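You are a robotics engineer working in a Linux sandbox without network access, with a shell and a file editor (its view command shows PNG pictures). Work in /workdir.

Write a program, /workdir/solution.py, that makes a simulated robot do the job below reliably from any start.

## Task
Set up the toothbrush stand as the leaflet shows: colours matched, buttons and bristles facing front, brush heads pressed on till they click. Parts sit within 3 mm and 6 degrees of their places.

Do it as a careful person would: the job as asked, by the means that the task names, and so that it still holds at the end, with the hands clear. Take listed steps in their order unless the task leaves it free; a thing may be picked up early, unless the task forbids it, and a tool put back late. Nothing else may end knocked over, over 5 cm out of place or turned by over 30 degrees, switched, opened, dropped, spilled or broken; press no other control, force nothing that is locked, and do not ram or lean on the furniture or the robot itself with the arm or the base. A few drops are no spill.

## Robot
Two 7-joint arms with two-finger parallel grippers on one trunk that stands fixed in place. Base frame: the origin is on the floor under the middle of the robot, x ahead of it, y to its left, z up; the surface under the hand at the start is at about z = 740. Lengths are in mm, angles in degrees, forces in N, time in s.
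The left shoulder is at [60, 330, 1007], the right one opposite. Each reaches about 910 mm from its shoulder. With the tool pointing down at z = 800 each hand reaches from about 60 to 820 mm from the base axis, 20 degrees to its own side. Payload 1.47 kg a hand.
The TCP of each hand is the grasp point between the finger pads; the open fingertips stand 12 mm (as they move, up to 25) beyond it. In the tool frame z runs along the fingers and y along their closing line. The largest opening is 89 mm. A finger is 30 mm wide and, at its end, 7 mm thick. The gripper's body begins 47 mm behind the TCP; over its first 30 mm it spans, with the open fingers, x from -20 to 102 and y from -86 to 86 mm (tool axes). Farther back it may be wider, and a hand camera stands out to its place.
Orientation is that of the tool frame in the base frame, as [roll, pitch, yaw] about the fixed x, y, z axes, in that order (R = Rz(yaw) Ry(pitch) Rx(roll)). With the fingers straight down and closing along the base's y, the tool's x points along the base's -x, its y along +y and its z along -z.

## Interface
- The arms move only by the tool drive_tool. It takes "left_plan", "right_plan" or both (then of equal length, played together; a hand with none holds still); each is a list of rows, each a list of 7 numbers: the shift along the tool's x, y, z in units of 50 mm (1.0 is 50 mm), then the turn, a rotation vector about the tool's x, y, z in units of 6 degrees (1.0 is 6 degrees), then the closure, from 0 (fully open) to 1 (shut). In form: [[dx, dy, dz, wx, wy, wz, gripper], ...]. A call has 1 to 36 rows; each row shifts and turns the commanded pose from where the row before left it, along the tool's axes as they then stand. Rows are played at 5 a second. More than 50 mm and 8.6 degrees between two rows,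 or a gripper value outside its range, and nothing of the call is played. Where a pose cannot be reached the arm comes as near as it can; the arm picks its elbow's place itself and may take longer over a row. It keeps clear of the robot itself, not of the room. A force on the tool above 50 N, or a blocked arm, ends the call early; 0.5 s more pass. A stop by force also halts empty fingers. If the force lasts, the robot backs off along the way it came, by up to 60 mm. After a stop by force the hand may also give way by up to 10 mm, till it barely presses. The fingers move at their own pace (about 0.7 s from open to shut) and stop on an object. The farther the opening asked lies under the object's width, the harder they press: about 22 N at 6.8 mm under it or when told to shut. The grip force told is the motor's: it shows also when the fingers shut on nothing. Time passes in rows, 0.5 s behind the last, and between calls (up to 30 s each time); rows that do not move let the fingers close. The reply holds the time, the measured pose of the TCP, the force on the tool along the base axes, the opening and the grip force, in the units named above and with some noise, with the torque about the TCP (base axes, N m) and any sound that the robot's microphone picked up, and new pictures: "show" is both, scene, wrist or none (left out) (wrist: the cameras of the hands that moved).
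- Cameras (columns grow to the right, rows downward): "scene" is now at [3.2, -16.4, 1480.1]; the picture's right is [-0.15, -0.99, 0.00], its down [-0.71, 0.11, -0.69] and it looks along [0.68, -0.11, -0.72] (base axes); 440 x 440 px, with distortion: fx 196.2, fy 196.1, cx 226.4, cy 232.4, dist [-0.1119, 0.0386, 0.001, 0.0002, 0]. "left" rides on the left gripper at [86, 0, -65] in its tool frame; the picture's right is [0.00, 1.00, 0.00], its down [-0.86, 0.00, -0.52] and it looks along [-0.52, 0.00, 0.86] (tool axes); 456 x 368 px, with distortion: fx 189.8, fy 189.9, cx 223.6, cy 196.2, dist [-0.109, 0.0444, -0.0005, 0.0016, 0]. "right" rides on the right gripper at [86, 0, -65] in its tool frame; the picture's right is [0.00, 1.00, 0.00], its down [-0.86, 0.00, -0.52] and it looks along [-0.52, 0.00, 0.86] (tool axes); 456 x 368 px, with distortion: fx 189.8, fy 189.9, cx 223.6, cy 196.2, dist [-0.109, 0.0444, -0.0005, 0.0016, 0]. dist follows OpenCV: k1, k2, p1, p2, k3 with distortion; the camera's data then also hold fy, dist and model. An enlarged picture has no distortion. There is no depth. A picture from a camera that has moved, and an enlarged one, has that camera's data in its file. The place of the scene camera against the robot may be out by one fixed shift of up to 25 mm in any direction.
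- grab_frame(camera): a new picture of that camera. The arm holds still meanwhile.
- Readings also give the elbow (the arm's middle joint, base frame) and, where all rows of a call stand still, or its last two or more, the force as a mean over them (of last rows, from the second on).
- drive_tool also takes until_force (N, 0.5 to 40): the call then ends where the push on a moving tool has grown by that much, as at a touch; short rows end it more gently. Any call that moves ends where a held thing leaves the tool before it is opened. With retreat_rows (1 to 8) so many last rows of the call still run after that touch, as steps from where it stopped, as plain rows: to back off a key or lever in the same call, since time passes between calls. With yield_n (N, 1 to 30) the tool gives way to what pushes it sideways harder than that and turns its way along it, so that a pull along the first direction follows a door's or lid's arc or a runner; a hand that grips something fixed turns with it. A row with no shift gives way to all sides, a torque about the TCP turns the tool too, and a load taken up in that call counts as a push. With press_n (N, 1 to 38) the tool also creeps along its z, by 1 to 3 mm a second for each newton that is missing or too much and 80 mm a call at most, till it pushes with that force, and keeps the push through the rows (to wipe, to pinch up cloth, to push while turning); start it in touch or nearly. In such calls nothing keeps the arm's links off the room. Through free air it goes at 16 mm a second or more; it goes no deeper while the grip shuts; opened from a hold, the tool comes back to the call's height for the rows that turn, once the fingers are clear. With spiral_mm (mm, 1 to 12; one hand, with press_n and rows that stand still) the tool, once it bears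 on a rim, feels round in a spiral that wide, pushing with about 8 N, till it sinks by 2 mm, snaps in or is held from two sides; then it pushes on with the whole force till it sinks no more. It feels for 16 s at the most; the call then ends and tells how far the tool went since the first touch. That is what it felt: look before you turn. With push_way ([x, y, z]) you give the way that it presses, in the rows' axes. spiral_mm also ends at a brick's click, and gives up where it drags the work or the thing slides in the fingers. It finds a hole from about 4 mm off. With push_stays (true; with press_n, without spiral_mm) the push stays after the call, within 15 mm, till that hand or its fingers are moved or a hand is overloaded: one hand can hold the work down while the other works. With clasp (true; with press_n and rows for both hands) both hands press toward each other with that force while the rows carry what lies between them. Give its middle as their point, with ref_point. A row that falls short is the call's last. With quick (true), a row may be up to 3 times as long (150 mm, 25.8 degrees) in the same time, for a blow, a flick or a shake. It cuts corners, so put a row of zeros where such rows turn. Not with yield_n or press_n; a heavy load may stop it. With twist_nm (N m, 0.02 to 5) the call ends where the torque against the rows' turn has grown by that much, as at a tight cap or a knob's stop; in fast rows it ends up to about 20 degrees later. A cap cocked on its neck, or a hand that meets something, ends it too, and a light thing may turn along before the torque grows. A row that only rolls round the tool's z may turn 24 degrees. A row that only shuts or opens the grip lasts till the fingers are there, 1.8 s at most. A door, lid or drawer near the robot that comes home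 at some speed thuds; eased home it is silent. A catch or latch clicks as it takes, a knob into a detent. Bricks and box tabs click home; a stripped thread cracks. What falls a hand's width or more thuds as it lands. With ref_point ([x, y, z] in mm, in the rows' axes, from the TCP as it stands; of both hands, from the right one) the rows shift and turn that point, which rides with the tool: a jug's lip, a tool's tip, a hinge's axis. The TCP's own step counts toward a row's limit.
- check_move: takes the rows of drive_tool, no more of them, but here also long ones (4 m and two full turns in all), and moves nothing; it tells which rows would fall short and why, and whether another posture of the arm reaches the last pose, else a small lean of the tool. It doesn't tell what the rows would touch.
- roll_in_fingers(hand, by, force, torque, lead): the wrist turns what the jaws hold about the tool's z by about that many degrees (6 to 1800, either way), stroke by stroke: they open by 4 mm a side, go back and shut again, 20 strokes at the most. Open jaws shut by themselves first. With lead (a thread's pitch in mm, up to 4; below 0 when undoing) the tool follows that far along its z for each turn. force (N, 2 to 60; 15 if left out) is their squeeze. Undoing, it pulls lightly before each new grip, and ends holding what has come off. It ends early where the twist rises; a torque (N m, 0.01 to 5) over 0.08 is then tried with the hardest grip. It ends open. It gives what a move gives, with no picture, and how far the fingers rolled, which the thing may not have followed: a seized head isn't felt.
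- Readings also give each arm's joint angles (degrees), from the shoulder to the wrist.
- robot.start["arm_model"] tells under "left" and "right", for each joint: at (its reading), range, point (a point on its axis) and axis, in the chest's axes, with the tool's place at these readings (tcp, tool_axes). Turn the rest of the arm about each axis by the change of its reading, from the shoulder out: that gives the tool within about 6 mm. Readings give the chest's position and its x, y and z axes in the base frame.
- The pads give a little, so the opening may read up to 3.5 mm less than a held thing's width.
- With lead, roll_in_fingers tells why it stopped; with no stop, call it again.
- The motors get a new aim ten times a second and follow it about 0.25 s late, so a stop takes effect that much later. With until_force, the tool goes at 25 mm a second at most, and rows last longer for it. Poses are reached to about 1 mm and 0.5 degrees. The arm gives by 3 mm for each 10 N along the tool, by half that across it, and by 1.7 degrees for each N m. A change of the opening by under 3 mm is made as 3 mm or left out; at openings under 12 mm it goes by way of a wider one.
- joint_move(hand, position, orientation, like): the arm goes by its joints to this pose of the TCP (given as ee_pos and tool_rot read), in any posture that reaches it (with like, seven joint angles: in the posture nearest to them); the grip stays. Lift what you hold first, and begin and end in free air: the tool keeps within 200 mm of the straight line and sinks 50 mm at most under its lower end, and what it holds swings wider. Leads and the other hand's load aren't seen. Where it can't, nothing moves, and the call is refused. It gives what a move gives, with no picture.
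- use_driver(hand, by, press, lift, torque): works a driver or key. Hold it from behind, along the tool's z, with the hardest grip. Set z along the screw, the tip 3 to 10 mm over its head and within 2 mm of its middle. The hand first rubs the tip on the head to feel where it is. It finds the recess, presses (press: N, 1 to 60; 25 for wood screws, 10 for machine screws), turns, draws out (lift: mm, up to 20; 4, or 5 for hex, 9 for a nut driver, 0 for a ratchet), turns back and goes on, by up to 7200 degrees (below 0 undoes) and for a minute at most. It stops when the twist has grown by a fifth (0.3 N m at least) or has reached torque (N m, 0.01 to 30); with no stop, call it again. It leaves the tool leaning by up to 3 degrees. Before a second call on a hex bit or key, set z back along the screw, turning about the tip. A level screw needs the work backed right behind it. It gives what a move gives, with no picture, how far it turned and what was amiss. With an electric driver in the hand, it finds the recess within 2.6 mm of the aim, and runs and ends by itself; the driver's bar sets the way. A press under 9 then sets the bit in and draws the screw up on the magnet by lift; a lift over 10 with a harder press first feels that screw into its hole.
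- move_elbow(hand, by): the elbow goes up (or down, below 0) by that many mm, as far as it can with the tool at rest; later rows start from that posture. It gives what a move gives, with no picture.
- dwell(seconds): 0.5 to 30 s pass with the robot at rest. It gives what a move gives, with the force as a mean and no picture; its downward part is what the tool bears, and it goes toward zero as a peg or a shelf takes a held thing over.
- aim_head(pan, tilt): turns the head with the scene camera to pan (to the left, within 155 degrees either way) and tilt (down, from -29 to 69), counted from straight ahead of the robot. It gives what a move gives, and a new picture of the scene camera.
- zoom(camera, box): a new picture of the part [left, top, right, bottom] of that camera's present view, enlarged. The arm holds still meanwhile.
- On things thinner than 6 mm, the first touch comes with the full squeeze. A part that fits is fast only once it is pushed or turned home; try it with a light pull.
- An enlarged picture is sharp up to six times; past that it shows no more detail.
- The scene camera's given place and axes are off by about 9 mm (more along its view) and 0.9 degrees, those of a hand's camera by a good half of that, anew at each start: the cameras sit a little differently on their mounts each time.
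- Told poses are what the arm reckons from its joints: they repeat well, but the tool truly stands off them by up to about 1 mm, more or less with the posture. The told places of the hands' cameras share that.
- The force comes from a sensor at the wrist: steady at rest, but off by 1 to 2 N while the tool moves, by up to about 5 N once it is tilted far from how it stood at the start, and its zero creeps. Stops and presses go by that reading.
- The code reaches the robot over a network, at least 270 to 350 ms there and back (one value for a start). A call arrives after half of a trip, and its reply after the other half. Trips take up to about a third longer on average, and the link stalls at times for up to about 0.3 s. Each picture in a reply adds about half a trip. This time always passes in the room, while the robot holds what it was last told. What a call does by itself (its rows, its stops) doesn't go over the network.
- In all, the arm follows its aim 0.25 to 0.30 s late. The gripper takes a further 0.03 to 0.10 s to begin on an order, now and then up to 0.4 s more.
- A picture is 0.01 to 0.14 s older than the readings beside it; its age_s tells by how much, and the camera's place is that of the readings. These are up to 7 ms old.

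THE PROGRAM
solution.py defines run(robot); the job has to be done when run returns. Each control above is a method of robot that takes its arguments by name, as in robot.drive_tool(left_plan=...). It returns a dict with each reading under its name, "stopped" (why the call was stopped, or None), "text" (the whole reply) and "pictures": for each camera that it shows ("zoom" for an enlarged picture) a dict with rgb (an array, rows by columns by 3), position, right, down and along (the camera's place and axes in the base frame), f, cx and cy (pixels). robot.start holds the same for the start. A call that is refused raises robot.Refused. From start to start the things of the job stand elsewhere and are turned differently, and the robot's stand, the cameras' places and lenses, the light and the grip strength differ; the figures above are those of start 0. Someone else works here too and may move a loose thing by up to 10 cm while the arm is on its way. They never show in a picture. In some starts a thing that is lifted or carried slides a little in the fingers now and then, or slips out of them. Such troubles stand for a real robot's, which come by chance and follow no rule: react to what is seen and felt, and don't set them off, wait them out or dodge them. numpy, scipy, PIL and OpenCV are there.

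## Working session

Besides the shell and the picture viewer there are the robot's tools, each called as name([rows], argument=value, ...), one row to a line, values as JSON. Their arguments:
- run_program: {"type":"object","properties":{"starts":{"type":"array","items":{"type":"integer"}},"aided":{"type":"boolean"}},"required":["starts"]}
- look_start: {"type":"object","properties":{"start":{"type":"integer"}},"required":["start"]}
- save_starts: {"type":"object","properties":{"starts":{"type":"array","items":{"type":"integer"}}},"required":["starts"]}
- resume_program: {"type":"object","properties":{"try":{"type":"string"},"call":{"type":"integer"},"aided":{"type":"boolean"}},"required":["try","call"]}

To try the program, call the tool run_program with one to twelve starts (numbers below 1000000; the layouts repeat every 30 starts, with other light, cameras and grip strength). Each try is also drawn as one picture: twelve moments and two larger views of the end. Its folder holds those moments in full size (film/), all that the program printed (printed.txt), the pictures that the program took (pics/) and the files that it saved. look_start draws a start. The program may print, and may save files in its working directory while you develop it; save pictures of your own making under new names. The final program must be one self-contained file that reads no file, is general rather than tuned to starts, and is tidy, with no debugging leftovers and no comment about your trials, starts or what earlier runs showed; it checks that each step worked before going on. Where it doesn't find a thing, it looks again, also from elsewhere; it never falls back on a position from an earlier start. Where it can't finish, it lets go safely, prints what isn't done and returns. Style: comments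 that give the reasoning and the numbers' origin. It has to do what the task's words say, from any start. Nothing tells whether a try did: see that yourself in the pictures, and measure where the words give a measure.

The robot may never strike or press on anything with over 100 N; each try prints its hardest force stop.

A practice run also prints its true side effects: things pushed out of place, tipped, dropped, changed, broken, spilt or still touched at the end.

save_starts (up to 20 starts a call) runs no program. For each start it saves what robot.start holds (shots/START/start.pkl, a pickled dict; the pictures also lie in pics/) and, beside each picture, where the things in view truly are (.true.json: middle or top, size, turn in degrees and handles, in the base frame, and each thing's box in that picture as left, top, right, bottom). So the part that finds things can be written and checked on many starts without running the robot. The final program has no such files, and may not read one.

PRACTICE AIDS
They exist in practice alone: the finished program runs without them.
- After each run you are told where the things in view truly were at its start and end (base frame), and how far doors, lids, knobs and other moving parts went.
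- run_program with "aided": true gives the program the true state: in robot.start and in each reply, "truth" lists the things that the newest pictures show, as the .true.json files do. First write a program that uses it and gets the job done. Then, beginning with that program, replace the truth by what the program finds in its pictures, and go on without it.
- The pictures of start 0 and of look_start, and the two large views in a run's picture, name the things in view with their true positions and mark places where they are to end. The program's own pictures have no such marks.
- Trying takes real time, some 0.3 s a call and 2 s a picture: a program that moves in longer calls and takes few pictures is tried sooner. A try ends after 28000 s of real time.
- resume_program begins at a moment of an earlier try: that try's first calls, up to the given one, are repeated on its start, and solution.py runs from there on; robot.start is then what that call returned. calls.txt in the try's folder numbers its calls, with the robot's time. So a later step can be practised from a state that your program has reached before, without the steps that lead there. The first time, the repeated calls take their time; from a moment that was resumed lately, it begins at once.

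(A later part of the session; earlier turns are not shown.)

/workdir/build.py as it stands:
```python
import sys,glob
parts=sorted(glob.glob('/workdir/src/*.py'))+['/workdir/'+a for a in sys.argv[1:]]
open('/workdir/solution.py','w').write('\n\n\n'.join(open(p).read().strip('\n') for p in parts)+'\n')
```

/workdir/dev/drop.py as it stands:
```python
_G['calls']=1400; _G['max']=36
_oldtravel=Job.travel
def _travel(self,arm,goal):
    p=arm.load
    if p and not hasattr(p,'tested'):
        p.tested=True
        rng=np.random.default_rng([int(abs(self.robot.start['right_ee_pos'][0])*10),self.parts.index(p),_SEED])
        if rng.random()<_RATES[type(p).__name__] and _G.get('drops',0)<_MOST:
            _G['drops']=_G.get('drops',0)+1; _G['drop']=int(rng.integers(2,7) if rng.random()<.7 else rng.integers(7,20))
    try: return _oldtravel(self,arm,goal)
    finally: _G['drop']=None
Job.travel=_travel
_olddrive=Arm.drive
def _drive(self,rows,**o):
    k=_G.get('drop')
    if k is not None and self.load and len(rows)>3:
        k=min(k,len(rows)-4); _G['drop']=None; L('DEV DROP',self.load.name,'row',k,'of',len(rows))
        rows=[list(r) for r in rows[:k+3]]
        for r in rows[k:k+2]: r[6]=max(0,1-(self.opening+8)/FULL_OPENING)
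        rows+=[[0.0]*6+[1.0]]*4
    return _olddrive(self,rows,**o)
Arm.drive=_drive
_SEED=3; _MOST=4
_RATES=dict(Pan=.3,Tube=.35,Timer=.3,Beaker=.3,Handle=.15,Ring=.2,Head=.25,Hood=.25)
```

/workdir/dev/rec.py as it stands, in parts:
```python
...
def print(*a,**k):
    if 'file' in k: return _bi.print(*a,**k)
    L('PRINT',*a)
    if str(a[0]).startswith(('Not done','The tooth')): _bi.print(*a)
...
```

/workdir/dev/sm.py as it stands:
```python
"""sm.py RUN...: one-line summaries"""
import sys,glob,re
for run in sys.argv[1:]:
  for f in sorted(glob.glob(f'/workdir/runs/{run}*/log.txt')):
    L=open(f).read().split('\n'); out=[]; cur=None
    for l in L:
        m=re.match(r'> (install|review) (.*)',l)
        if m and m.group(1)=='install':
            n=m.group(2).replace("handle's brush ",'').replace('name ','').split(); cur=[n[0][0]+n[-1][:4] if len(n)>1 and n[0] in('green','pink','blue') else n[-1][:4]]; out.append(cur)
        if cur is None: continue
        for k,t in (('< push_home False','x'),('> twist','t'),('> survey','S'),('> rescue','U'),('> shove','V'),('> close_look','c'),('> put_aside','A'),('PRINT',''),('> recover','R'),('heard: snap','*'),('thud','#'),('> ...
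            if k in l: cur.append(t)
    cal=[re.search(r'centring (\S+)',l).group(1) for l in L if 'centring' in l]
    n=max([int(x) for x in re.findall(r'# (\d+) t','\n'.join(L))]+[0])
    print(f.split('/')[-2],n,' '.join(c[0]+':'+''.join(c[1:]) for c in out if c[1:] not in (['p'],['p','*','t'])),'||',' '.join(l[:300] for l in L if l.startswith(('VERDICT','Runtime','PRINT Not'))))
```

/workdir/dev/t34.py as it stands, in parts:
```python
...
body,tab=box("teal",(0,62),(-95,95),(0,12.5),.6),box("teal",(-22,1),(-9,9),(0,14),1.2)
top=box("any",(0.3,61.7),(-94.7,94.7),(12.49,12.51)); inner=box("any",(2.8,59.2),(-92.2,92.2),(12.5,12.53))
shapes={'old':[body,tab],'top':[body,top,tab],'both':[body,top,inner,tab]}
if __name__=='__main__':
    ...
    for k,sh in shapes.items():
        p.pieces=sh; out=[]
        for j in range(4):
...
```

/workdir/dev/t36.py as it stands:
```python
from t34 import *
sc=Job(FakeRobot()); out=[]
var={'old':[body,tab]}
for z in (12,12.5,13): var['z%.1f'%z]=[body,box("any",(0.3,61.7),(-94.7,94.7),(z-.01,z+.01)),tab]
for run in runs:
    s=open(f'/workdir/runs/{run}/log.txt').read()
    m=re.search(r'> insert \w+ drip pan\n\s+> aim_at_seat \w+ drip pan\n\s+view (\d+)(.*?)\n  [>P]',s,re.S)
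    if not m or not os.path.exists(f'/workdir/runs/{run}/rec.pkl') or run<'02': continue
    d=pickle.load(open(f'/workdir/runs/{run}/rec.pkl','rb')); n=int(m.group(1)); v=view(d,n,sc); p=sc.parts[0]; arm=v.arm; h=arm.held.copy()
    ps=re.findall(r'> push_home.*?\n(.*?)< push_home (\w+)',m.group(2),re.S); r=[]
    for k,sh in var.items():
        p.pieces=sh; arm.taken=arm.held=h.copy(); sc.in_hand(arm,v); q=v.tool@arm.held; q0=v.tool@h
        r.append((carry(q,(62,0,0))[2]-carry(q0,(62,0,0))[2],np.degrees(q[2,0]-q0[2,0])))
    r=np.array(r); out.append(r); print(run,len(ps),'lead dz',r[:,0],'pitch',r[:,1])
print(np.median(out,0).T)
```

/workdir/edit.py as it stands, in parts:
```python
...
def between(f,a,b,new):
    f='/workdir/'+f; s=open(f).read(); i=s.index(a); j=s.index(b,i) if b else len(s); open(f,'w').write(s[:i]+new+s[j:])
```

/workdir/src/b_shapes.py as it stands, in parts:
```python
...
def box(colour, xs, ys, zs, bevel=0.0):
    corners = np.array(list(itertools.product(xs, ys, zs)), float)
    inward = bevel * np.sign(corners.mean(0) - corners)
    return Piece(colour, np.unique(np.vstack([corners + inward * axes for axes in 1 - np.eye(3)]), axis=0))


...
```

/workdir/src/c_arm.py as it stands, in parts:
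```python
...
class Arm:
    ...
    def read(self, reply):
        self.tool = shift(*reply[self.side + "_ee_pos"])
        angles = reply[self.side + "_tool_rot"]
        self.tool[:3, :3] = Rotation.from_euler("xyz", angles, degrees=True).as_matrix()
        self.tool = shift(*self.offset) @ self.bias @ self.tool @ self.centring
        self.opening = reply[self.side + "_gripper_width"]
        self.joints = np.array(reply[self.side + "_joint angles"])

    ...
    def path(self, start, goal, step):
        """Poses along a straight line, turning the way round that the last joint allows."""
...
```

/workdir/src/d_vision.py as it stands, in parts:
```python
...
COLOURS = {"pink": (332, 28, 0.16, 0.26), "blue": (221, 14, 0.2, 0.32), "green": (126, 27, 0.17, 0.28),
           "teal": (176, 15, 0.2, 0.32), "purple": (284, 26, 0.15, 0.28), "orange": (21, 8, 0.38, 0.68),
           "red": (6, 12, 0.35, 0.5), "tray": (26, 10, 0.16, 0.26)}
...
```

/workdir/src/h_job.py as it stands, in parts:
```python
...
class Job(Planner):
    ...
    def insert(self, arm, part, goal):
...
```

View /workdir/tmp/t.png

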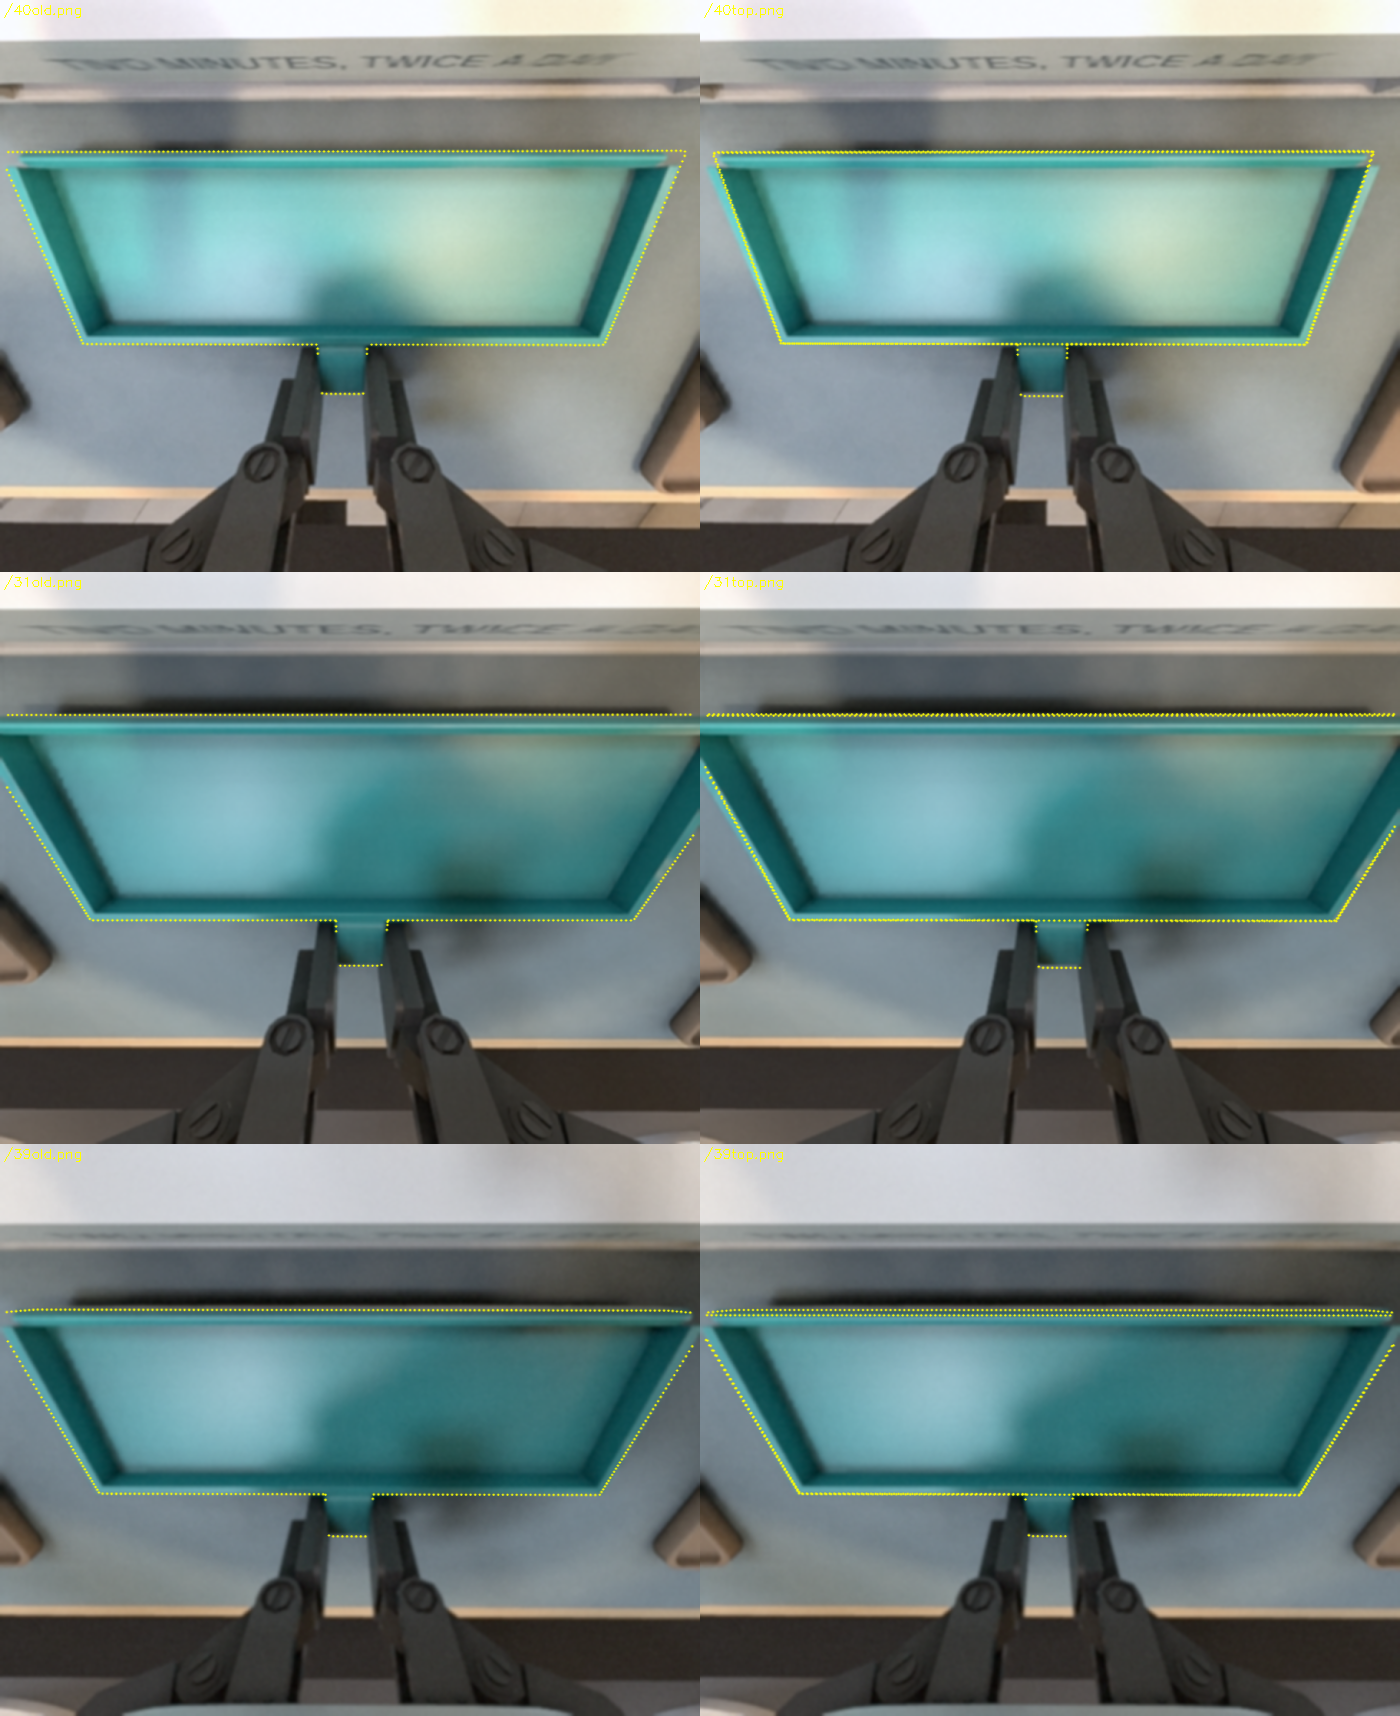

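```bash
cd /workdir/dev; export OMP_NUM_THREADS=1; python3 - <<'E'
s=open('t34.py').read()
s=s.replace("shapes={'old':[body,tab],'top':[body,top,tab],'both':[body,top,inner,tab]}","""COLOURS['rim']=COLOURS['teal']; rim=box("rim",(0.3,61.7),(-94.7,94.7),(12.29,12.31))
front=box("any",(0.3,0.31),(-94.7,94.7),(12.29,12.31))
shapes={'old':[body,tab],'top':[body,rim,tab],'both':[body,rim,box("any",(2.8,59.2),(-92.2,92.2),(12.3,12.33)),tab],'front':[body,front,tab]}""")
s=s.replace("p.pieces=sh; out=[]","p.pieces=sh; out=[]; p.seen=.48")
open('t34.py','w').write(s)
s=open('t36.py').read()
s=s.replace("for z in (12,12.5,13): var['z%.1f'%z]=[body,box(\"any\",(0.3,61.7),(-94.7,94.7),(z-.01,z+.01)),tab]","var=shapes").replace("; print(run,len(ps),'lead dz',r[:,0],'pitch',r[:,1])","\n    if np.ptp(r[:,0])>.7: print(run,len(ps),'lead dz',r[:,0],'pitch',r[:,1])")
open('t36.py','w').write(s)
E
(python3 t34.py > /tmp/a.txt & python3 t36.py > /tmp/b.txt; wait); cat /tmp/a.txt /tmp/b.txt
```

```text
old 50 sd [8.92 6.99 0.47 0.4  0.25] mean [-1.46 -0.4   0.02 -0.07  0.77] minf [0. 0. 0. 0. 0.] bad 19
top 50 sd [8.98 6.99 0.43 0.33 0.22] mean [-1.39 -0.42  0.01 -0.12  0.79] minf [0. 0. 0. 0. 0.] bad 13
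both 50 sd [8.87 7.06 0.33 0.38 0.22] mean [-1.27 -0.41 -0.01 -0.07  0.77] minf [0. 0. 0. 0. 0.] bad 12
front 50 sd [8.72 6.83 0.1  0.27 0.16] mean [-1.35 -0.39  0.01 -0.11  0.85] minf [0.   0.   0.   0.   0.48] bad 8
10 old f [0.57 0.56 0.57 0.57] yaw [-0.53 -0.53 -0.53 -0.53] top f [0.6  0.6  0.6  0.59] yaw [-0.53 -0.53 -0.53 -0.53] x [-2.79 -2.69 -2.72 -2.8 ]
15 old f [0. 0. 0. 0.] yaw [-0.51 -0.7  -1.13 -0.87] top f [0. 0. 0. 0.] yaw [-0.51 -0.58 -1.05 -1.73] x [-7.05 -6.09 -7.06 -6.51]
20 old f [0.75 0.74 0.   0.72] yaw [-0.16 -0.16  0.66 -0.17] top f [0.84 0.84 0.84 0.84] yaw [-0.18 -0.18 -0.18 -0.18] x [-1.22 -1.22 -1.22 -1.22]
26 old f [0. 0. 0. 0.] yaw [1.5  2.99 0.42 1.32] top f [0. 0. 0. 0.] yaw [1.5  1.03 0.09 0.21] x [4.36 6.04 4.67 3.84]
39 old f [0. 0. 0. 0.] yaw [-0.32 -0.68 -0.73 -0.56] top f [0. 0. 0. 0.] yaw [-0.32 -1.31 -0.43 -1.31] x [-62.46 -63.41 -63.83 -62.84]
40 old f [0.61 0.57 0.59 0.  ] yaw [ 0.24  1.35  0.24 -0.26] top f [0.76 0.76 0.76 0.76] yaw [0.2 0.2 0.2 0.2] x [1.49 1.49 1.49 1.49]
020_start0 1 lead dz [ 0.46 -0.25 -0.21  0.47] pitch [ 0.07 -0.94 -0.65 -0.  ]
020_start12 2 lead dz [-2.6  -0.8   2.55 -2.69] pitch [1.75 6.27 7.29 3.61]
020_start2 3 lead dz [ 0.56 -0.13 -0.24  0.43] pitch [ 1.12 -0.4  -0.31  0.86]
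024_start31 1 lead dz [ 0.48 -0.12 -0.18  0.59] pitch [ 0.1  -0.73 -0.61  0.14]
[[-0.15 -0.25 -0.28 -0.14]
 [-0.44 -0.57 -0.54 -0.41]]
```

```bash
cd /workdir; cat > /tmp/e.py <<'E'
import sys; sys.path.insert(0,'/workdir')
from edit import *
between('src/b_shapes.py','''    """Its body, the bright rim''','''def tube_shape''','''    """Its body, the front rim that could else pass for the foot of the dark wall, and its tab."""
    return [box("teal", (0, 62), (-95, 95), (0, 12.5), 0.6), box("any", (0.3, 0.31), (-94.7, 94.7), (12.29, 12.31)),
            box("teal", (-22, 1), (-9, 9), (0, 14), 1.2)]


''')
E
python3 /tmp/e.py; cd dev; export OMP_NUM_THREADS=1; python3 t35.py | head -2
```

```text
approach [0.11 0.4  0.43 0.6  0.67 0.72 0.73 0.74 0.75 0.75 0.76 0.76 0.76 0.76]
survey [0.76 0.78 0.79 0.8  0.8  0.81 0.81 0.82 0.83 0.83 0.83 0.83 0.84 0.84] [2.79 2.38 1.43 0.54]
```

```bash
cd /workdir; sed -i 's/_SEED=3; _MOST=4/_SEED=4; _MOST=3/' dev/drop.py; python3 build.py dev/rec.py dev/drop.py; python3 -c "import ast;ast.parse(open('solution.py').read())"
```

```text
(no output)
```

run_program(starts=[64,69,70,71,72,73,74,90], aided=true)

```text
start 64: the program ran to its end; ended at 2185 s after 971 calls; force stops 0; side effects: none; picture: runs/027_start64/film.png
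truly, at the start (base frame, mm): toothbrush handle middle [515.0, 255.0, 821.0], turned -115.0 degrees; name ring middle [315.0, 175.0, 754.0], turned -90.0 degrees; bristle hood middle [476.0, 282.0, 756.0], turned -2.0 degrees; toothbrush handle middle [515.0, 175.0, 821.0], turned -75.0 degrees; name ring middle [315.0, 335.0, 754.0], turned -90.0 degrees; bristle hood middle [396.0, 144.0, 756.0], turned -55.0 degrees; toothbrush handle middle [515.0, 335.0, 821.0], turned -60.0 degrees; name ring middle [315.0, 255.0, 754.0], turned -90.0 degrees; bristle hood middle [377.0, 335.0, 756.0], turned -90.0 degrees; drip pan middle [334.0, -325.0, 751.0], turned -90.0 degrees; mint paste tube middle [485.0, -245.0, 806.0], turned -90.0 degrees; sand timer middle [425.0, -297.0, 787.0], turned 152.0 degrees; rinsing beaker middle [485.0, -395.0, 782.0], turned -90.0 degrees; click-on brush head middle [443.0, 335.0, 780.0], turned -90.0 degrees; click-on brush head middle [443.0, 255.0, 780.0], turned -90.0 degrees; click-on brush head middle [443.0, 175.0, 780.0], turned -90.0 degrees
truly, at the end (base frame, mm): toothbrush handle middle [426.0, 37.0, 840.0], turned -89.0 degrees; name ring middle [426.0, 37.0, 896.0], turned -102.0 degrees; bristle hood middle [422.0, 37.0, 961.0], turned -89.0 degrees; toothbrush handle middle [426.0, -35.0, 840.0], turned -90.0 degrees; name ring middle [425.0, -35.0, 895.0], turned -131.0 degrees; bristle hood middle [422.0, -35.0, 961.0], turned -90.0 degrees; toothbrush handle middle [427.0, -107.0, 840.0], turned -90.0 degrees; name ring middle [426.0, -107.0, 895.0], turned -119.0 degrees; bristle hood middle [423.0, -107.0, 961.0], turned -88.0 degrees; drip pan middle [416.0, -35.0, 753.0], turned -90.0 degrees; mint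 paste tube middle [490.0, 52.0, 826.0], turned -89.0 degrees; sand timer middle [490.0, -9.0, 806.0], turned -177.0 degrees; rinsing beaker middle [491.0, -88.0, 819.0], turned -45.0 degrees; click-on brush head middle [424.0, 37.0, 934.0], turned -90.0 degrees; click-on brush head middle [424.0, -107.0, 934.0], turned -91.0 degrees; click-on brush head middle [424.0, -35.0, 934.0], turned -90.0 degrees
The toothbrush stand is set up.

start 69: the program ran to its end; ended at 1194 s after 636 calls; force stops 0; side effects: none; picture: runs/027_start69/film.png
truly, at the start (base frame, mm): toothbrush handle middle [565.0, 305.0, 821.0], turned -115.0 degrees; name ring middle [365.0, 225.0, 754.0], turned -90.0 degrees; bristle hood middle [437.0, 270.0, 756.0], turned 66.0 degrees; toothbrush handle middle [565.0, 225.0, 821.0], turned -75.0 degrees; name ring middle [365.0, 385.0, 754.0], turned -90.0 degrees; bristle hood middle [447.0, 204.0, 756.0], turned -171.0 degrees; toothbrush handle middle [565.0, 385.0, 821.0], turned -60.0 degrees; name ring middle [365.0, 305.0, 754.0], turned -90.0 degrees; bristle hood middle [427.0, 385.0, 756.0], turned -90.0 degrees; drip pan middle [384.0, -275.0, 751.0], turned -90.0 degrees; mint paste tube middle [504.0, -201.0, 806.0], turned -16.0 degrees; sand timer middle [535.0, -270.0, 787.0], turned -90.0 degrees; rinsing beaker middle [478.0, -275.0, 782.0], turned 80.0 degrees; click-on brush head middle [493.0, 385.0, 780.0], turned -90.0 degrees; click-on brush head middle [493.0, 305.0, 780.0], turned -90.0 degrees; click-on brush head middle [493.0, 225.0, 780.0], turned -90.0 degrees
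truly, at the end (base frame, mm): toothbrush handle middle [476.0, 87.0, 840.0], turned -90.0 degrees; name ring middle [476.0, 87.0, 896.0], turned -108.0 degrees; bristle hood middle [472.0, 87.0, 961.0], turned 90.0 degrees; toothbrush handle middle [476.0, 15.0, 840.0], turned -89.0 degrees; name ring middle [476.0, 15.0, 895.0], turned -135.0 degrees; bristle hood middle [473.0, 14.0, 961.0], turned 91.0 degrees; toothbrush handle middle [476.0, -57.0, 840.0], turned -89.0 degrees; name ring middle [475.0, -58.0, 896.0], turned -133.0 degrees; bristle hood middle [472.0, -57.0, 961.0], turned -89.0 degrees; drip pan middle [468.0, 15.0, 753.0], turned -90.0 degrees; mint paste tube middle [540.0, 101.0, 826.0], turned -90.0 degrees; sand timer middle [541.0, 41.0, 806.0], turned -60.0 degrees; rinsing beaker middle [540.0, -39.0, 819.0], turned 110.0 degrees; click-on brush head middle [474.0, 87.0, 934.0], turned -90.0 degrees; click-on brush head middle [474.0, -57.0, 934.0], turned -90.0 degrees; click-on brush head middle [474.0, 15.0, 934.0], turned -89.0 degrees
The toothbrush stand is set up.

start 70: the program ran to its end; ended at 1775 s after 901 calls; force stops 0; side effects: none; picture: runs/027_start70/film.png
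truly, at the start (base frame, mm): toothbrush handle middle [615.0, 205.0, 821.0], turned -115.0 degrees; name ring middle [415.0, 125.0, 754.0], turned -90.0 degrees; bristle hood middle [541.0, 165.0, 756.0], turned -68.0 degrees; toothbrush handle middle [615.0, 125.0, 821.0], turned -75.0 degrees; name ring middle [415.0, 285.0, 754.0], turned -90.0 degrees; bristle hood middle [477.0, 125.0, 756.0], turned -90.0 degrees; toothbrush handle middle [615.0, 285.0, 821.0], turned -60.0 degrees; name ring middle [415.0, 205.0, 754.0], turned -90.0 degrees; bristle hood middle [477.0, 285.0, 756.0], turned -90.0 degrees; drip pan middle [401.0, -373.0, 751.0], turned -87.0 degrees; mint paste tube middle [509.0, -284.0, 806.0], turned -134.0 degrees; sand timer middle [481.0, -366.0, 787.0], turned 30.0 degrees; rinsing beaker middle [555.0, -435.0, 782.0], turned -87.0 degrees; click-on brush head middle [543.0, 285.0, 780.0], turned -90.0 degrees; click-on brush head middle [543.0, 205.0, 780.0], turned -90.0 degrees; click-on brush head middle [543.0, 125.0, 780.0], turned -90.0 degrees
truly, at the end (base frame, mm): toothbrush handle middle [527.0, -13.0, 840.0], turned -90.0 degrees; name ring middle [527.0, -13.0, 895.0], turned -90.0 degrees; bristle hood middle [523.0, -13.0, 961.0], turned -89.0 degrees; toothbrush handle middle [527.0, -85.0, 840.0], turned -90.0 degrees; name ring middle [527.0, -85.0, 896.0], turned -120.0 degrees; bristle hood middle [523.0, -85.0, 961.0], turned -89.0 degrees; toothbrush handle middle [527.0, -157.0, 840.0], turned -90.0 degrees; name ring middle [527.0, -157.0, 896.0], turned -119.0 degrees; bristle hood middle [523.0, -157.0, 961.0], turned -89.0 degrees; drip pan middle [517.0, -85.0, 753.0], turned -90.0 degrees;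 mint paste tube middle [591.0, 2.0, 826.0], turned -89.0 degrees; sand timer middle [591.0, -59.0, 806.0], turned 60.0 degrees; rinsing beaker middle [591.0, -139.0, 819.0], turned -57.0 degrees; click-on brush head middle [525.0, -13.0, 934.0], turned -90.0 degrees; click-on brush head middle [525.0, -85.0, 934.0], turned -91.0 degrees; click-on brush head middle [525.0, -157.0, 934.0], turned -90.0 degrees
The toothbrush stand is set up.

start 71: the program ran to its end; ended at 1656 s after 900 calls; force stops 0; side effects: none; picture: runs/027_start71/film.png
truly, at the start (base frame, mm): toothbrush handle middle [515.0, 355.0, 821.0], turned -115.0 degrees; name ring middle [315.0, 275.0, 754.0], turned -90.0 degrees; bristle hood middle [359.0, 371.0, 756.0], turned 42.0 degrees; toothbrush handle middle [515.0, 275.0, 821.0], turned -75.0 degrees; name ring middle [315.0, 435.0, 754.0], turned -90.0 degrees; bristle hood middle [400.0, 268.0, 756.0], turned 59.0 degrees; toothbrush handle middle [515.0, 435.0, 821.0], turned -60.0 degrees; name ring middle [315.0, 355.0, 754.0], turned -90.0 degrees; bristle hood middle [377.0, 435.0, 756.0], turned -90.0 degrees; drip pan middle [310.0, -218.0, 751.0], turned -94.0 degrees; mint paste tube middle [412.0, -147.0, 806.0], turned -117.0 degrees; sand timer middle [461.0, -224.0, 787.0], turned -94.0 degrees; rinsing beaker middle [401.0, -289.0, 782.0], turned -64.0 degrees; click-on brush head middle [443.0, 435.0, 780.0], turned -90.0 degrees; click-on brush head middle [443.0, 355.0, 780.0], turned -90.0 degrees; click-on brush head middle [443.0, 275.0, 780.0], turned -90.0 degrees
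truly, at the end (base frame, mm): toothbrush handle middle [426.0, 138.0, 840.0], turned -90.0 degrees; name ring middle [426.0, 138.0, 896.0], turned -103.0 degrees; bristle hood middle [422.0, 137.0, 961.0], turned 92.0 degrees; toothbrush handle middle [426.0, 65.0, 840.0], turned -89.0 degrees; name ring middle [426.0, 65.0, 896.0], turned -150.0 degrees; bristle hood middle [139.0, 165.0, 58.0], turned -121.0 degrees; toothbrush handle middle [426.0, -7.0, 840.0], turned -90.0 degrees; name ring middle [426.0, -7.0, 896.0], turned -135.0 degrees; bristle hood middle [423.0, -6.0, 961.0], turned -90.0 degrees; drip pan middle [418.0, 66.0, 753.0], turned -90.0 degrees; mint paste tube middle [490.0, 152.0, 826.0], turned -90.0 degrees; sand timer middle [490.0, 92.0, 806.0], turned -75.0 degrees; rinsing beaker middle [490.0, 11.0, 819.0], turned -34.0 degrees; click-on brush head middle [424.0, 138.0, 934.0], turned -90.0 degrees; click-on brush head middle [424.0, 65.0, 934.0], turned -91.0 degrees; click-on brush head middle [424.0, -6.0, 934.0], turned -90.0 degrees
RuntimeError('too many surveys')

start 72: the program ran to its end; ended at 1021 s after 586 calls; force stops 0; side effects: none; picture: runs/027_start72/film.png
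truly, at the start (base frame, mm): toothbrush handle middle [565.0, 305.0, 821.0], turned -115.0 degrees; name ring middle [365.0, 225.0, 754.0], turned -90.0 degrees; bristle hood middle [394.0, 338.0, 756.0], turned 125.0 degrees; toothbrush handle middle [565.0, 225.0, 821.0], turned -75.0 degrees; name ring middle [365.0, 385.0, 754.0], turned -90.0 degrees; bristle hood middle [452.0, 218.0, 756.0], turned -154.0 degrees; toothbrush handle middle [565.0, 385.0, 821.0], turned -60.0 degrees; name ring middle [365.0, 305.0, 754.0], turned -90.0 degrees; bristle hood middle [427.0, 385.0, 756.0], turned -90.0 degrees; drip pan middle [377.0, -265.0, 751.0], turned -94.0 degrees; mint paste tube middle [541.0, -237.0, 806.0], turned 77.0 degrees; sand timer middle [463.0, -285.0, 787.0], turned 12.0 degrees; rinsing beaker middle [523.0, -344.0, 782.0], turned -94.0 degrees; click-on brush head middle [493.0, 385.0, 780.0], turned -90.0 degrees; click-on brush head middle [493.0, 305.0, 780.0], turned -90.0 degrees; click-on brush head middle [493.0, 225.0, 780.0], turned -90.0 degrees
truly, at the end (base frame, mm): toothbrush handle middle [476.0, 87.0, 840.0], turned -90.0 degrees; name ring middle [476.0, 87.0, 895.0], turned -105.0 degrees; bristle hood middle [472.0, 87.0, 961.0], turned 91.0 degrees; toothbrush handle middle [476.0, 15.0, 840.0], turned -91.0 degrees; name ring middle [476.0, 15.0, 896.0], turned -135.0 degrees; bristle hood middle [472.0, 15.0, 961.0], turned -90.0 degrees; toothbrush handle middle [476.0, -57.0, 840.0], turned -90.0 degrees; name ring middle [476.0, -57.0, 895.0], turned -135.0 degrees; bristle hood middle [472.0, -58.0, 961.0], turned -89.0 degrees; drip pan middle [466.0, 15.0, 753.0], turned -90.0 degrees; mint paste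 tube middle [540.0, 101.0, 826.0], turned -90.0 degrees; sand timer middle [541.0, 42.0, 806.0], turned 42.0 degrees; rinsing beaker middle [540.0, -39.0, 819.0], turned -64.0 degrees; click-on brush head middle [474.0, 87.0, 934.0], turned -90.0 degrees; click-on brush head middle [474.0, -57.0, 934.0], turned -90.0 degrees; click-on brush head middle [474.0, 15.0, 934.0], turned -90.0 degrees
The toothbrush stand is set up.

start 73: the program ran to its end; ended at 2289 s after 1183 calls; force stops 1, the hardest at 51 N; side effects: none; picture: runs/027_start73/film.png
truly, at the start (base frame, mm): toothbrush handle middle [615.0, 255.0, 821.0], turned -115.0 degrees; name ring middle [415.0, 175.0, 754.0], turned -90.0 degrees; bristle hood middle [505.0, 252.0, 756.0], turned -11.0 degrees; toothbrush handle middle [615.0, 175.0, 821.0], turned -75.0 degrees; name ring middle [415.0, 335.0, 754.0], turned -90.0 degrees; bristle hood middle [477.0, 175.0, 756.0], turned -90.0 degrees; toothbrush handle middle [615.0, 335.0, 821.0], turned -60.0 degrees; name ring middle [415.0, 255.0, 754.0], turned -90.0 degrees; bristle hood middle [477.0, 335.0, 756.0], turned -90.0 degrees; drip pan middle [434.0, -325.0, 751.0], turned -90.0 degrees; mint paste tube middle [596.0, -292.0, 806.0], turned 104.0 degrees; sand timer middle [553.0, -393.0, 787.0], turned -54.0 degrees; rinsing beaker middle [520.0, -274.0, 782.0], turned -88.0 degrees; click-on brush head middle [543.0, 335.0, 780.0], turned -90.0 degrees; click-on brush head middle [543.0, 255.0, 780.0], turned -90.0 degrees; click-on brush head middle [543.0, 175.0, 780.0], turned -90.0 degrees
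truly, at the end (base frame, mm): toothbrush handle middle [526.0, 37.0, 840.0], turned -90.0 degrees; name ring middle [526.0, 37.0, 896.0], turned -90.0 degrees; bristle hood middle [522.0, 37.0, 961.0], turned -89.0 degrees; toothbrush handle middle [526.0, -35.0, 840.0], turned -91.0 degrees; name ring middle [526.0, -35.0, 896.0], turned -132.0 degrees; bristle hood middle [431.0, 106.0, 752.0], turned -77.0 degrees; toothbrush handle middle [526.0, -107.0, 840.0], turned -89.0 degrees; name ring middle [526.0, -107.0, 895.0], turned -119.0 degrees; bristle hood middle [523.0, -107.0, 961.0], turned -88.0 degrees; drip pan middle [516.0, -34.0, 753.0], turned -90.0 degrees; mint paste tube middle [591.0, 51.0, 826.0], turned -90.0 degrees; sand timer middle [590.0, -8.0, 806.0], turned -13.0 degrees; rinsing beaker middle [591.0, -89.0, 819.0], turned -72.0 degrees; click-on brush head middle [524.0, 37.0, 934.0], turned -90.0 degrees; click-on brush head middle [524.0, -107.0, 934.0], turned -90.0 degrees; click-on brush head middle [524.0, -35.0, 934.0], turned -91.0 degrees
Not done: pink hood

start 74: the program ran to its end; ended at 1052 s after 586 calls; force stops 0; side effects: none; picture: runs/027_start74/film.png
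truly, at the start (base frame, mm): toothbrush handle middle [565.0, 355.0, 821.0], turned -115.0 degrees; name ring middle [365.0, 275.0, 754.0], turned -90.0 degrees; bristle hood middle [430.0, 328.0, 756.0], turned 136.0 degrees; toothbrush handle middle [565.0, 275.0, 821.0], turned -75.0 degrees; name ring middle [365.0, 435.0, 754.0], turned -90.0 degrees; bristle hood middle [427.0, 275.0, 756.0], turned -90.0 degrees; toothbrush handle middle [565.0, 435.0, 821.0], turned -60.0 degrees; name ring middle [365.0, 355.0, 754.0], turned -90.0 degrees; bristle hood middle [427.0, 435.0, 756.0], turned -90.0 degrees; drip pan middle [364.0, -212.0, 751.0], turned -96.0 degrees; mint paste tube middle [523.0, -149.0, 806.0], turned -96.0 degrees; sand timer middle [475.0, -161.0, 787.0], turned 176.0 degrees; rinsing beaker middle [479.0, -287.0, 782.0], turned 134.0 degrees; click-on brush head middle [493.0, 435.0, 780.0], turned -90.0 degrees; click-on brush head middle [493.0, 355.0, 780.0], turned -90.0 degrees; click-on brush head middle [493.0, 275.0, 780.0], turned -90.0 degrees
truly, at the end (base frame, mm): toothbrush handle middle [476.0, 137.0, 840.0], turned -91.0 degrees; name ring middle [476.0, 137.0, 895.0], turned -107.0 degrees; bristle hood middle [472.0, 137.0, 961.0], turned 91.0 degrees; toothbrush handle middle [476.0, 65.0, 840.0], turned -90.0 degrees; name ring middle [477.0, 65.0, 895.0], turned -134.0 degrees; bristle hood middle [473.0, 66.0, 961.0], turned -90.0 degrees; toothbrush handle middle [476.0, -7.0, 840.0], turned -90.0 degrees; name ring middle [476.0, -7.0, 895.0], turned -121.0 degrees; bristle hood middle [472.0, -6.0, 961.0], turned -90.0 degrees; drip pan middle [466.0, 65.0, 753.0], turned -90.0 degrees; mint paste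 tube middle [540.0, 151.0, 826.0], turned -91.0 degrees; sand timer middle [541.0, 91.0, 806.0], turned -169.0 degrees; rinsing beaker middle [540.0, 11.0, 819.0], turned 164.0 degrees; click-on brush head middle [474.0, 137.0, 934.0], turned -90.0 degrees; click-on brush head middle [474.0, 65.0, 934.0], turned -91.0 degrees; click-on brush head middle [474.0, -7.0, 934.0], turned -91.0 degrees
The toothbrush stand is set up.

start 90: the program ran to its end; ended at 1195 s after 636 calls; force stops 0; side effects: none; picture: runs/027_start90/film.png
truly, at the start (base frame, mm): toothbrush handle middle [674.0, 262.0, 821.0], turned -114.0 degrees; name ring middle [475.0, 178.0, 754.0], turned -89.0 degrees; bristle hood middle [509.0, 267.0, 756.0], turned 112.0 degrees; toothbrush handle middle [675.0, 182.0, 821.0], turned -74.0 degrees; name ring middle [473.0, 338.0, 754.0], turned -89.0 degrees; bristle hood middle [565.0, 157.0, 756.0], turned 101.0 degrees; toothbrush handle middle [673.0, 342.0, 821.0], turned -59.0 degrees; name ring middle [474.0, 258.0, 754.0], turned -89.0 degrees; bristle hood middle [535.0, 339.0, 756.0], turned -89.0 degrees; drip pan middle [484.0, -325.0, 751.0], turned -90.0 degrees; mint paste tube middle [637.0, -288.0, 806.0], turned -144.0 degrees; sand timer middle [575.0, -256.0, 787.0], turned -84.0 degrees; rinsing beaker middle [635.0, -395.0, 782.0], turned -90.0 degrees; click-on brush head middle [601.0, 341.0, 780.0], turned -89.0 degrees; click-on brush head middle [602.0, 261.0, 780.0], turned -89.0 degrees; click-on brush head middle [603.0, 181.0, 780.0], turned -89.0 degrees
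truly, at the end (base frame, mm): toothbrush handle middle [576.0, 37.0, 840.0], turned -90.0 degrees; name ring middle [576.0, 37.0, 895.0], turned -99.0 degrees; bristle hood middle [572.0, 37.0, 961.0], turned 89.0 degrees; toothbrush handle middle [576.0, -35.0, 840.0], turned -89.0 degrees; name ring middle [576.0, -35.0, 895.0], turned -119.0 degrees; bristle hood middle [573.0, -35.0, 961.0], turned 91.0 degrees; toothbrush handle middle [576.0, -107.0, 840.0], turned -90.0 degrees; name ring middle [576.0, -107.0, 895.0], turned -120.0 degrees; bristle hood middle [573.0, -107.0, 961.0], turned -90.0 degrees; drip pan middle [566.0, -36.0, 753.0], turned -90.0 degrees; mint paste tube middle [640.0, 51.0, 826.0], turned -90.0 degrees; sand timer middle [640.0, -8.0, 806.0], turned -69.0 degrees; rinsing beaker middle [640.0, -89.0, 819.0], turned -60.0 degrees; click-on brush head middle [574.0, 37.0, 934.0], turned -92.0 degrees; click-on brush head middle [574.0, -107.0, 934.0], turned -90.0 degrees; click-on brush head middle [574.0, -35.0, 934.0], turned -89.0 degrees
The toothbrush stand is set up.
```

```bash
cd /workdir; ls; ls runs 2>/dev/null | tail; wc -l src/*.py
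```

```text
build.py
dev
edit.py
montage.py
pics
resume.py
runs
shots
solution.py
src
start0
tmp
026_start66
026_start68
027_start64
027_start69
027_start70
027_start71
027_start72
027_start73
027_start74
027_start90
    95 src/a_geom.py
   123 src/b_shapes.py
   200 src/c_arm.py
   263 src/d_vision.py
   301 src/e_parts.py
   215 src/f_scene.py
   225 src/g_find.py
   543 src/h_job.py
    14 src/i_run.py
  1979 total
```

```bash
cd /workdir/dev; export OMP_NUM_THREADS=1; python3 sm.py 027; python3 ends.py 027
```

```text
027_start64 970 pan:pxx tube:pDRScpx pring:px ghead:pD#RScUpRcUpRcUVRcUpRcUpRcUVRcUVRcUVRcUVRcUVRcUVRcUVRcUVRcUVR bhead:pD#RScp*t phood:pxxxxxx ghead:cUpcp*t ghood:pR || VERDICT OK
027_start69 635 pan:pDRScpRScp time:cp ghand:pDRScp phand:pDRScp ghood:pxx bhood:pR || VERDICT OK
027_start70 900 pan:pDRScpx tube:pDRScUpRcUpRcUpRcUpRcUpRcUpRcUpR gring:px bhead:pDRScp*t ghood:pxx tube:cUpRcUpcpRScUVRcUpUpcpR || VERDICT OK
027_start71 898 pan:pDRScpx tube:pDRScpx phood:pD#RSSSSSSSSSSSSSSSS phood:SSSSSSSSSSSSSSSS phood: || RuntimeError: too many surveys VERDICT pink hood [-0. 71.  0.] yaw 2 tilt 0
027_start72 585 ghand:pDRScp gring:pxx pring:pDRScp bhood:RScpR || VERDICT OK
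027_start73 1182 tube:px ghand:pRScp phand:pDRScRScRScRScRScRScRScUpUpR bring:px bhood:pxx tube:pt phand:ScUpRScp phead:pDRScp*t phood:pD#RScUpRcUpRcUpRcUpRcUpRcUpRcUpR phood:cUpRcUpRcUpRcUpRcUpRcUpRcUpRcUpRR || PRINT Not done: pink hood VERDICT pink hood [  1. -72.   1.] yaw 2 tilt 1
027_start74 585 gring:pD#RScpxx bhead:pDRScp*t ghood:pD#RScp bhood:pR || VERDICT OK
027_start90 635 pan:pDRScp gring:px bhead:pDRScp*t ghood:RScp bhood:pD#RScUpcpR || VERDICT OK
027_start64  | 027_start69  | 027_start70  | 027_start72  | 027_start74  | 027_start90  | 
Pan 6 tilt {0: 6} yaw {0: 6} sd [1.66 0.87 0.  ] mean [ 0.5  -0.59 -0.  ]
Tube 6 tilt {0: 6} yaw {0: 3, 1: 3} sd [1.29 0.57 0.  ] mean [ 0.18 -0.1  -0.  ]
Timer 6 tilt {0: 6} yaw {0: 6} sd [1.13 1.04 0.  ] mean [ 0.67 -0.1  -0.  ]
Beaker 6 tilt {0: 6} yaw {0: 6} sd [1.17 0.61 0.  ] mean [ 0.32 -0.27 -0.  ]
Handle 18 tilt {0: 18} yaw {0: 12, 1: 6} sd [1.24 0.76 0.  ] mean [ 0.22 -0.43 -0.  ]
Ring 18 tilt {0: 18} yaw {0: 18} sd [1.31 0.79 0.47] mean [ 0.11 -0.48 -0.17]
Head 18 tilt {0: 18} yaw {0: 11, 1: 6, 2: 1} sd [1.27 0.76 0.  ] mean [ 0.17 -0.43 -0.  ]
Hood 18 tilt {0: 10, 1: 3, 2: 4, 4: 1} yaw {0: 6, 1: 11, 2: 1} sd [1.39 0.97 0.  ] mean [ 0.45 -0.43  0.5 ]
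```

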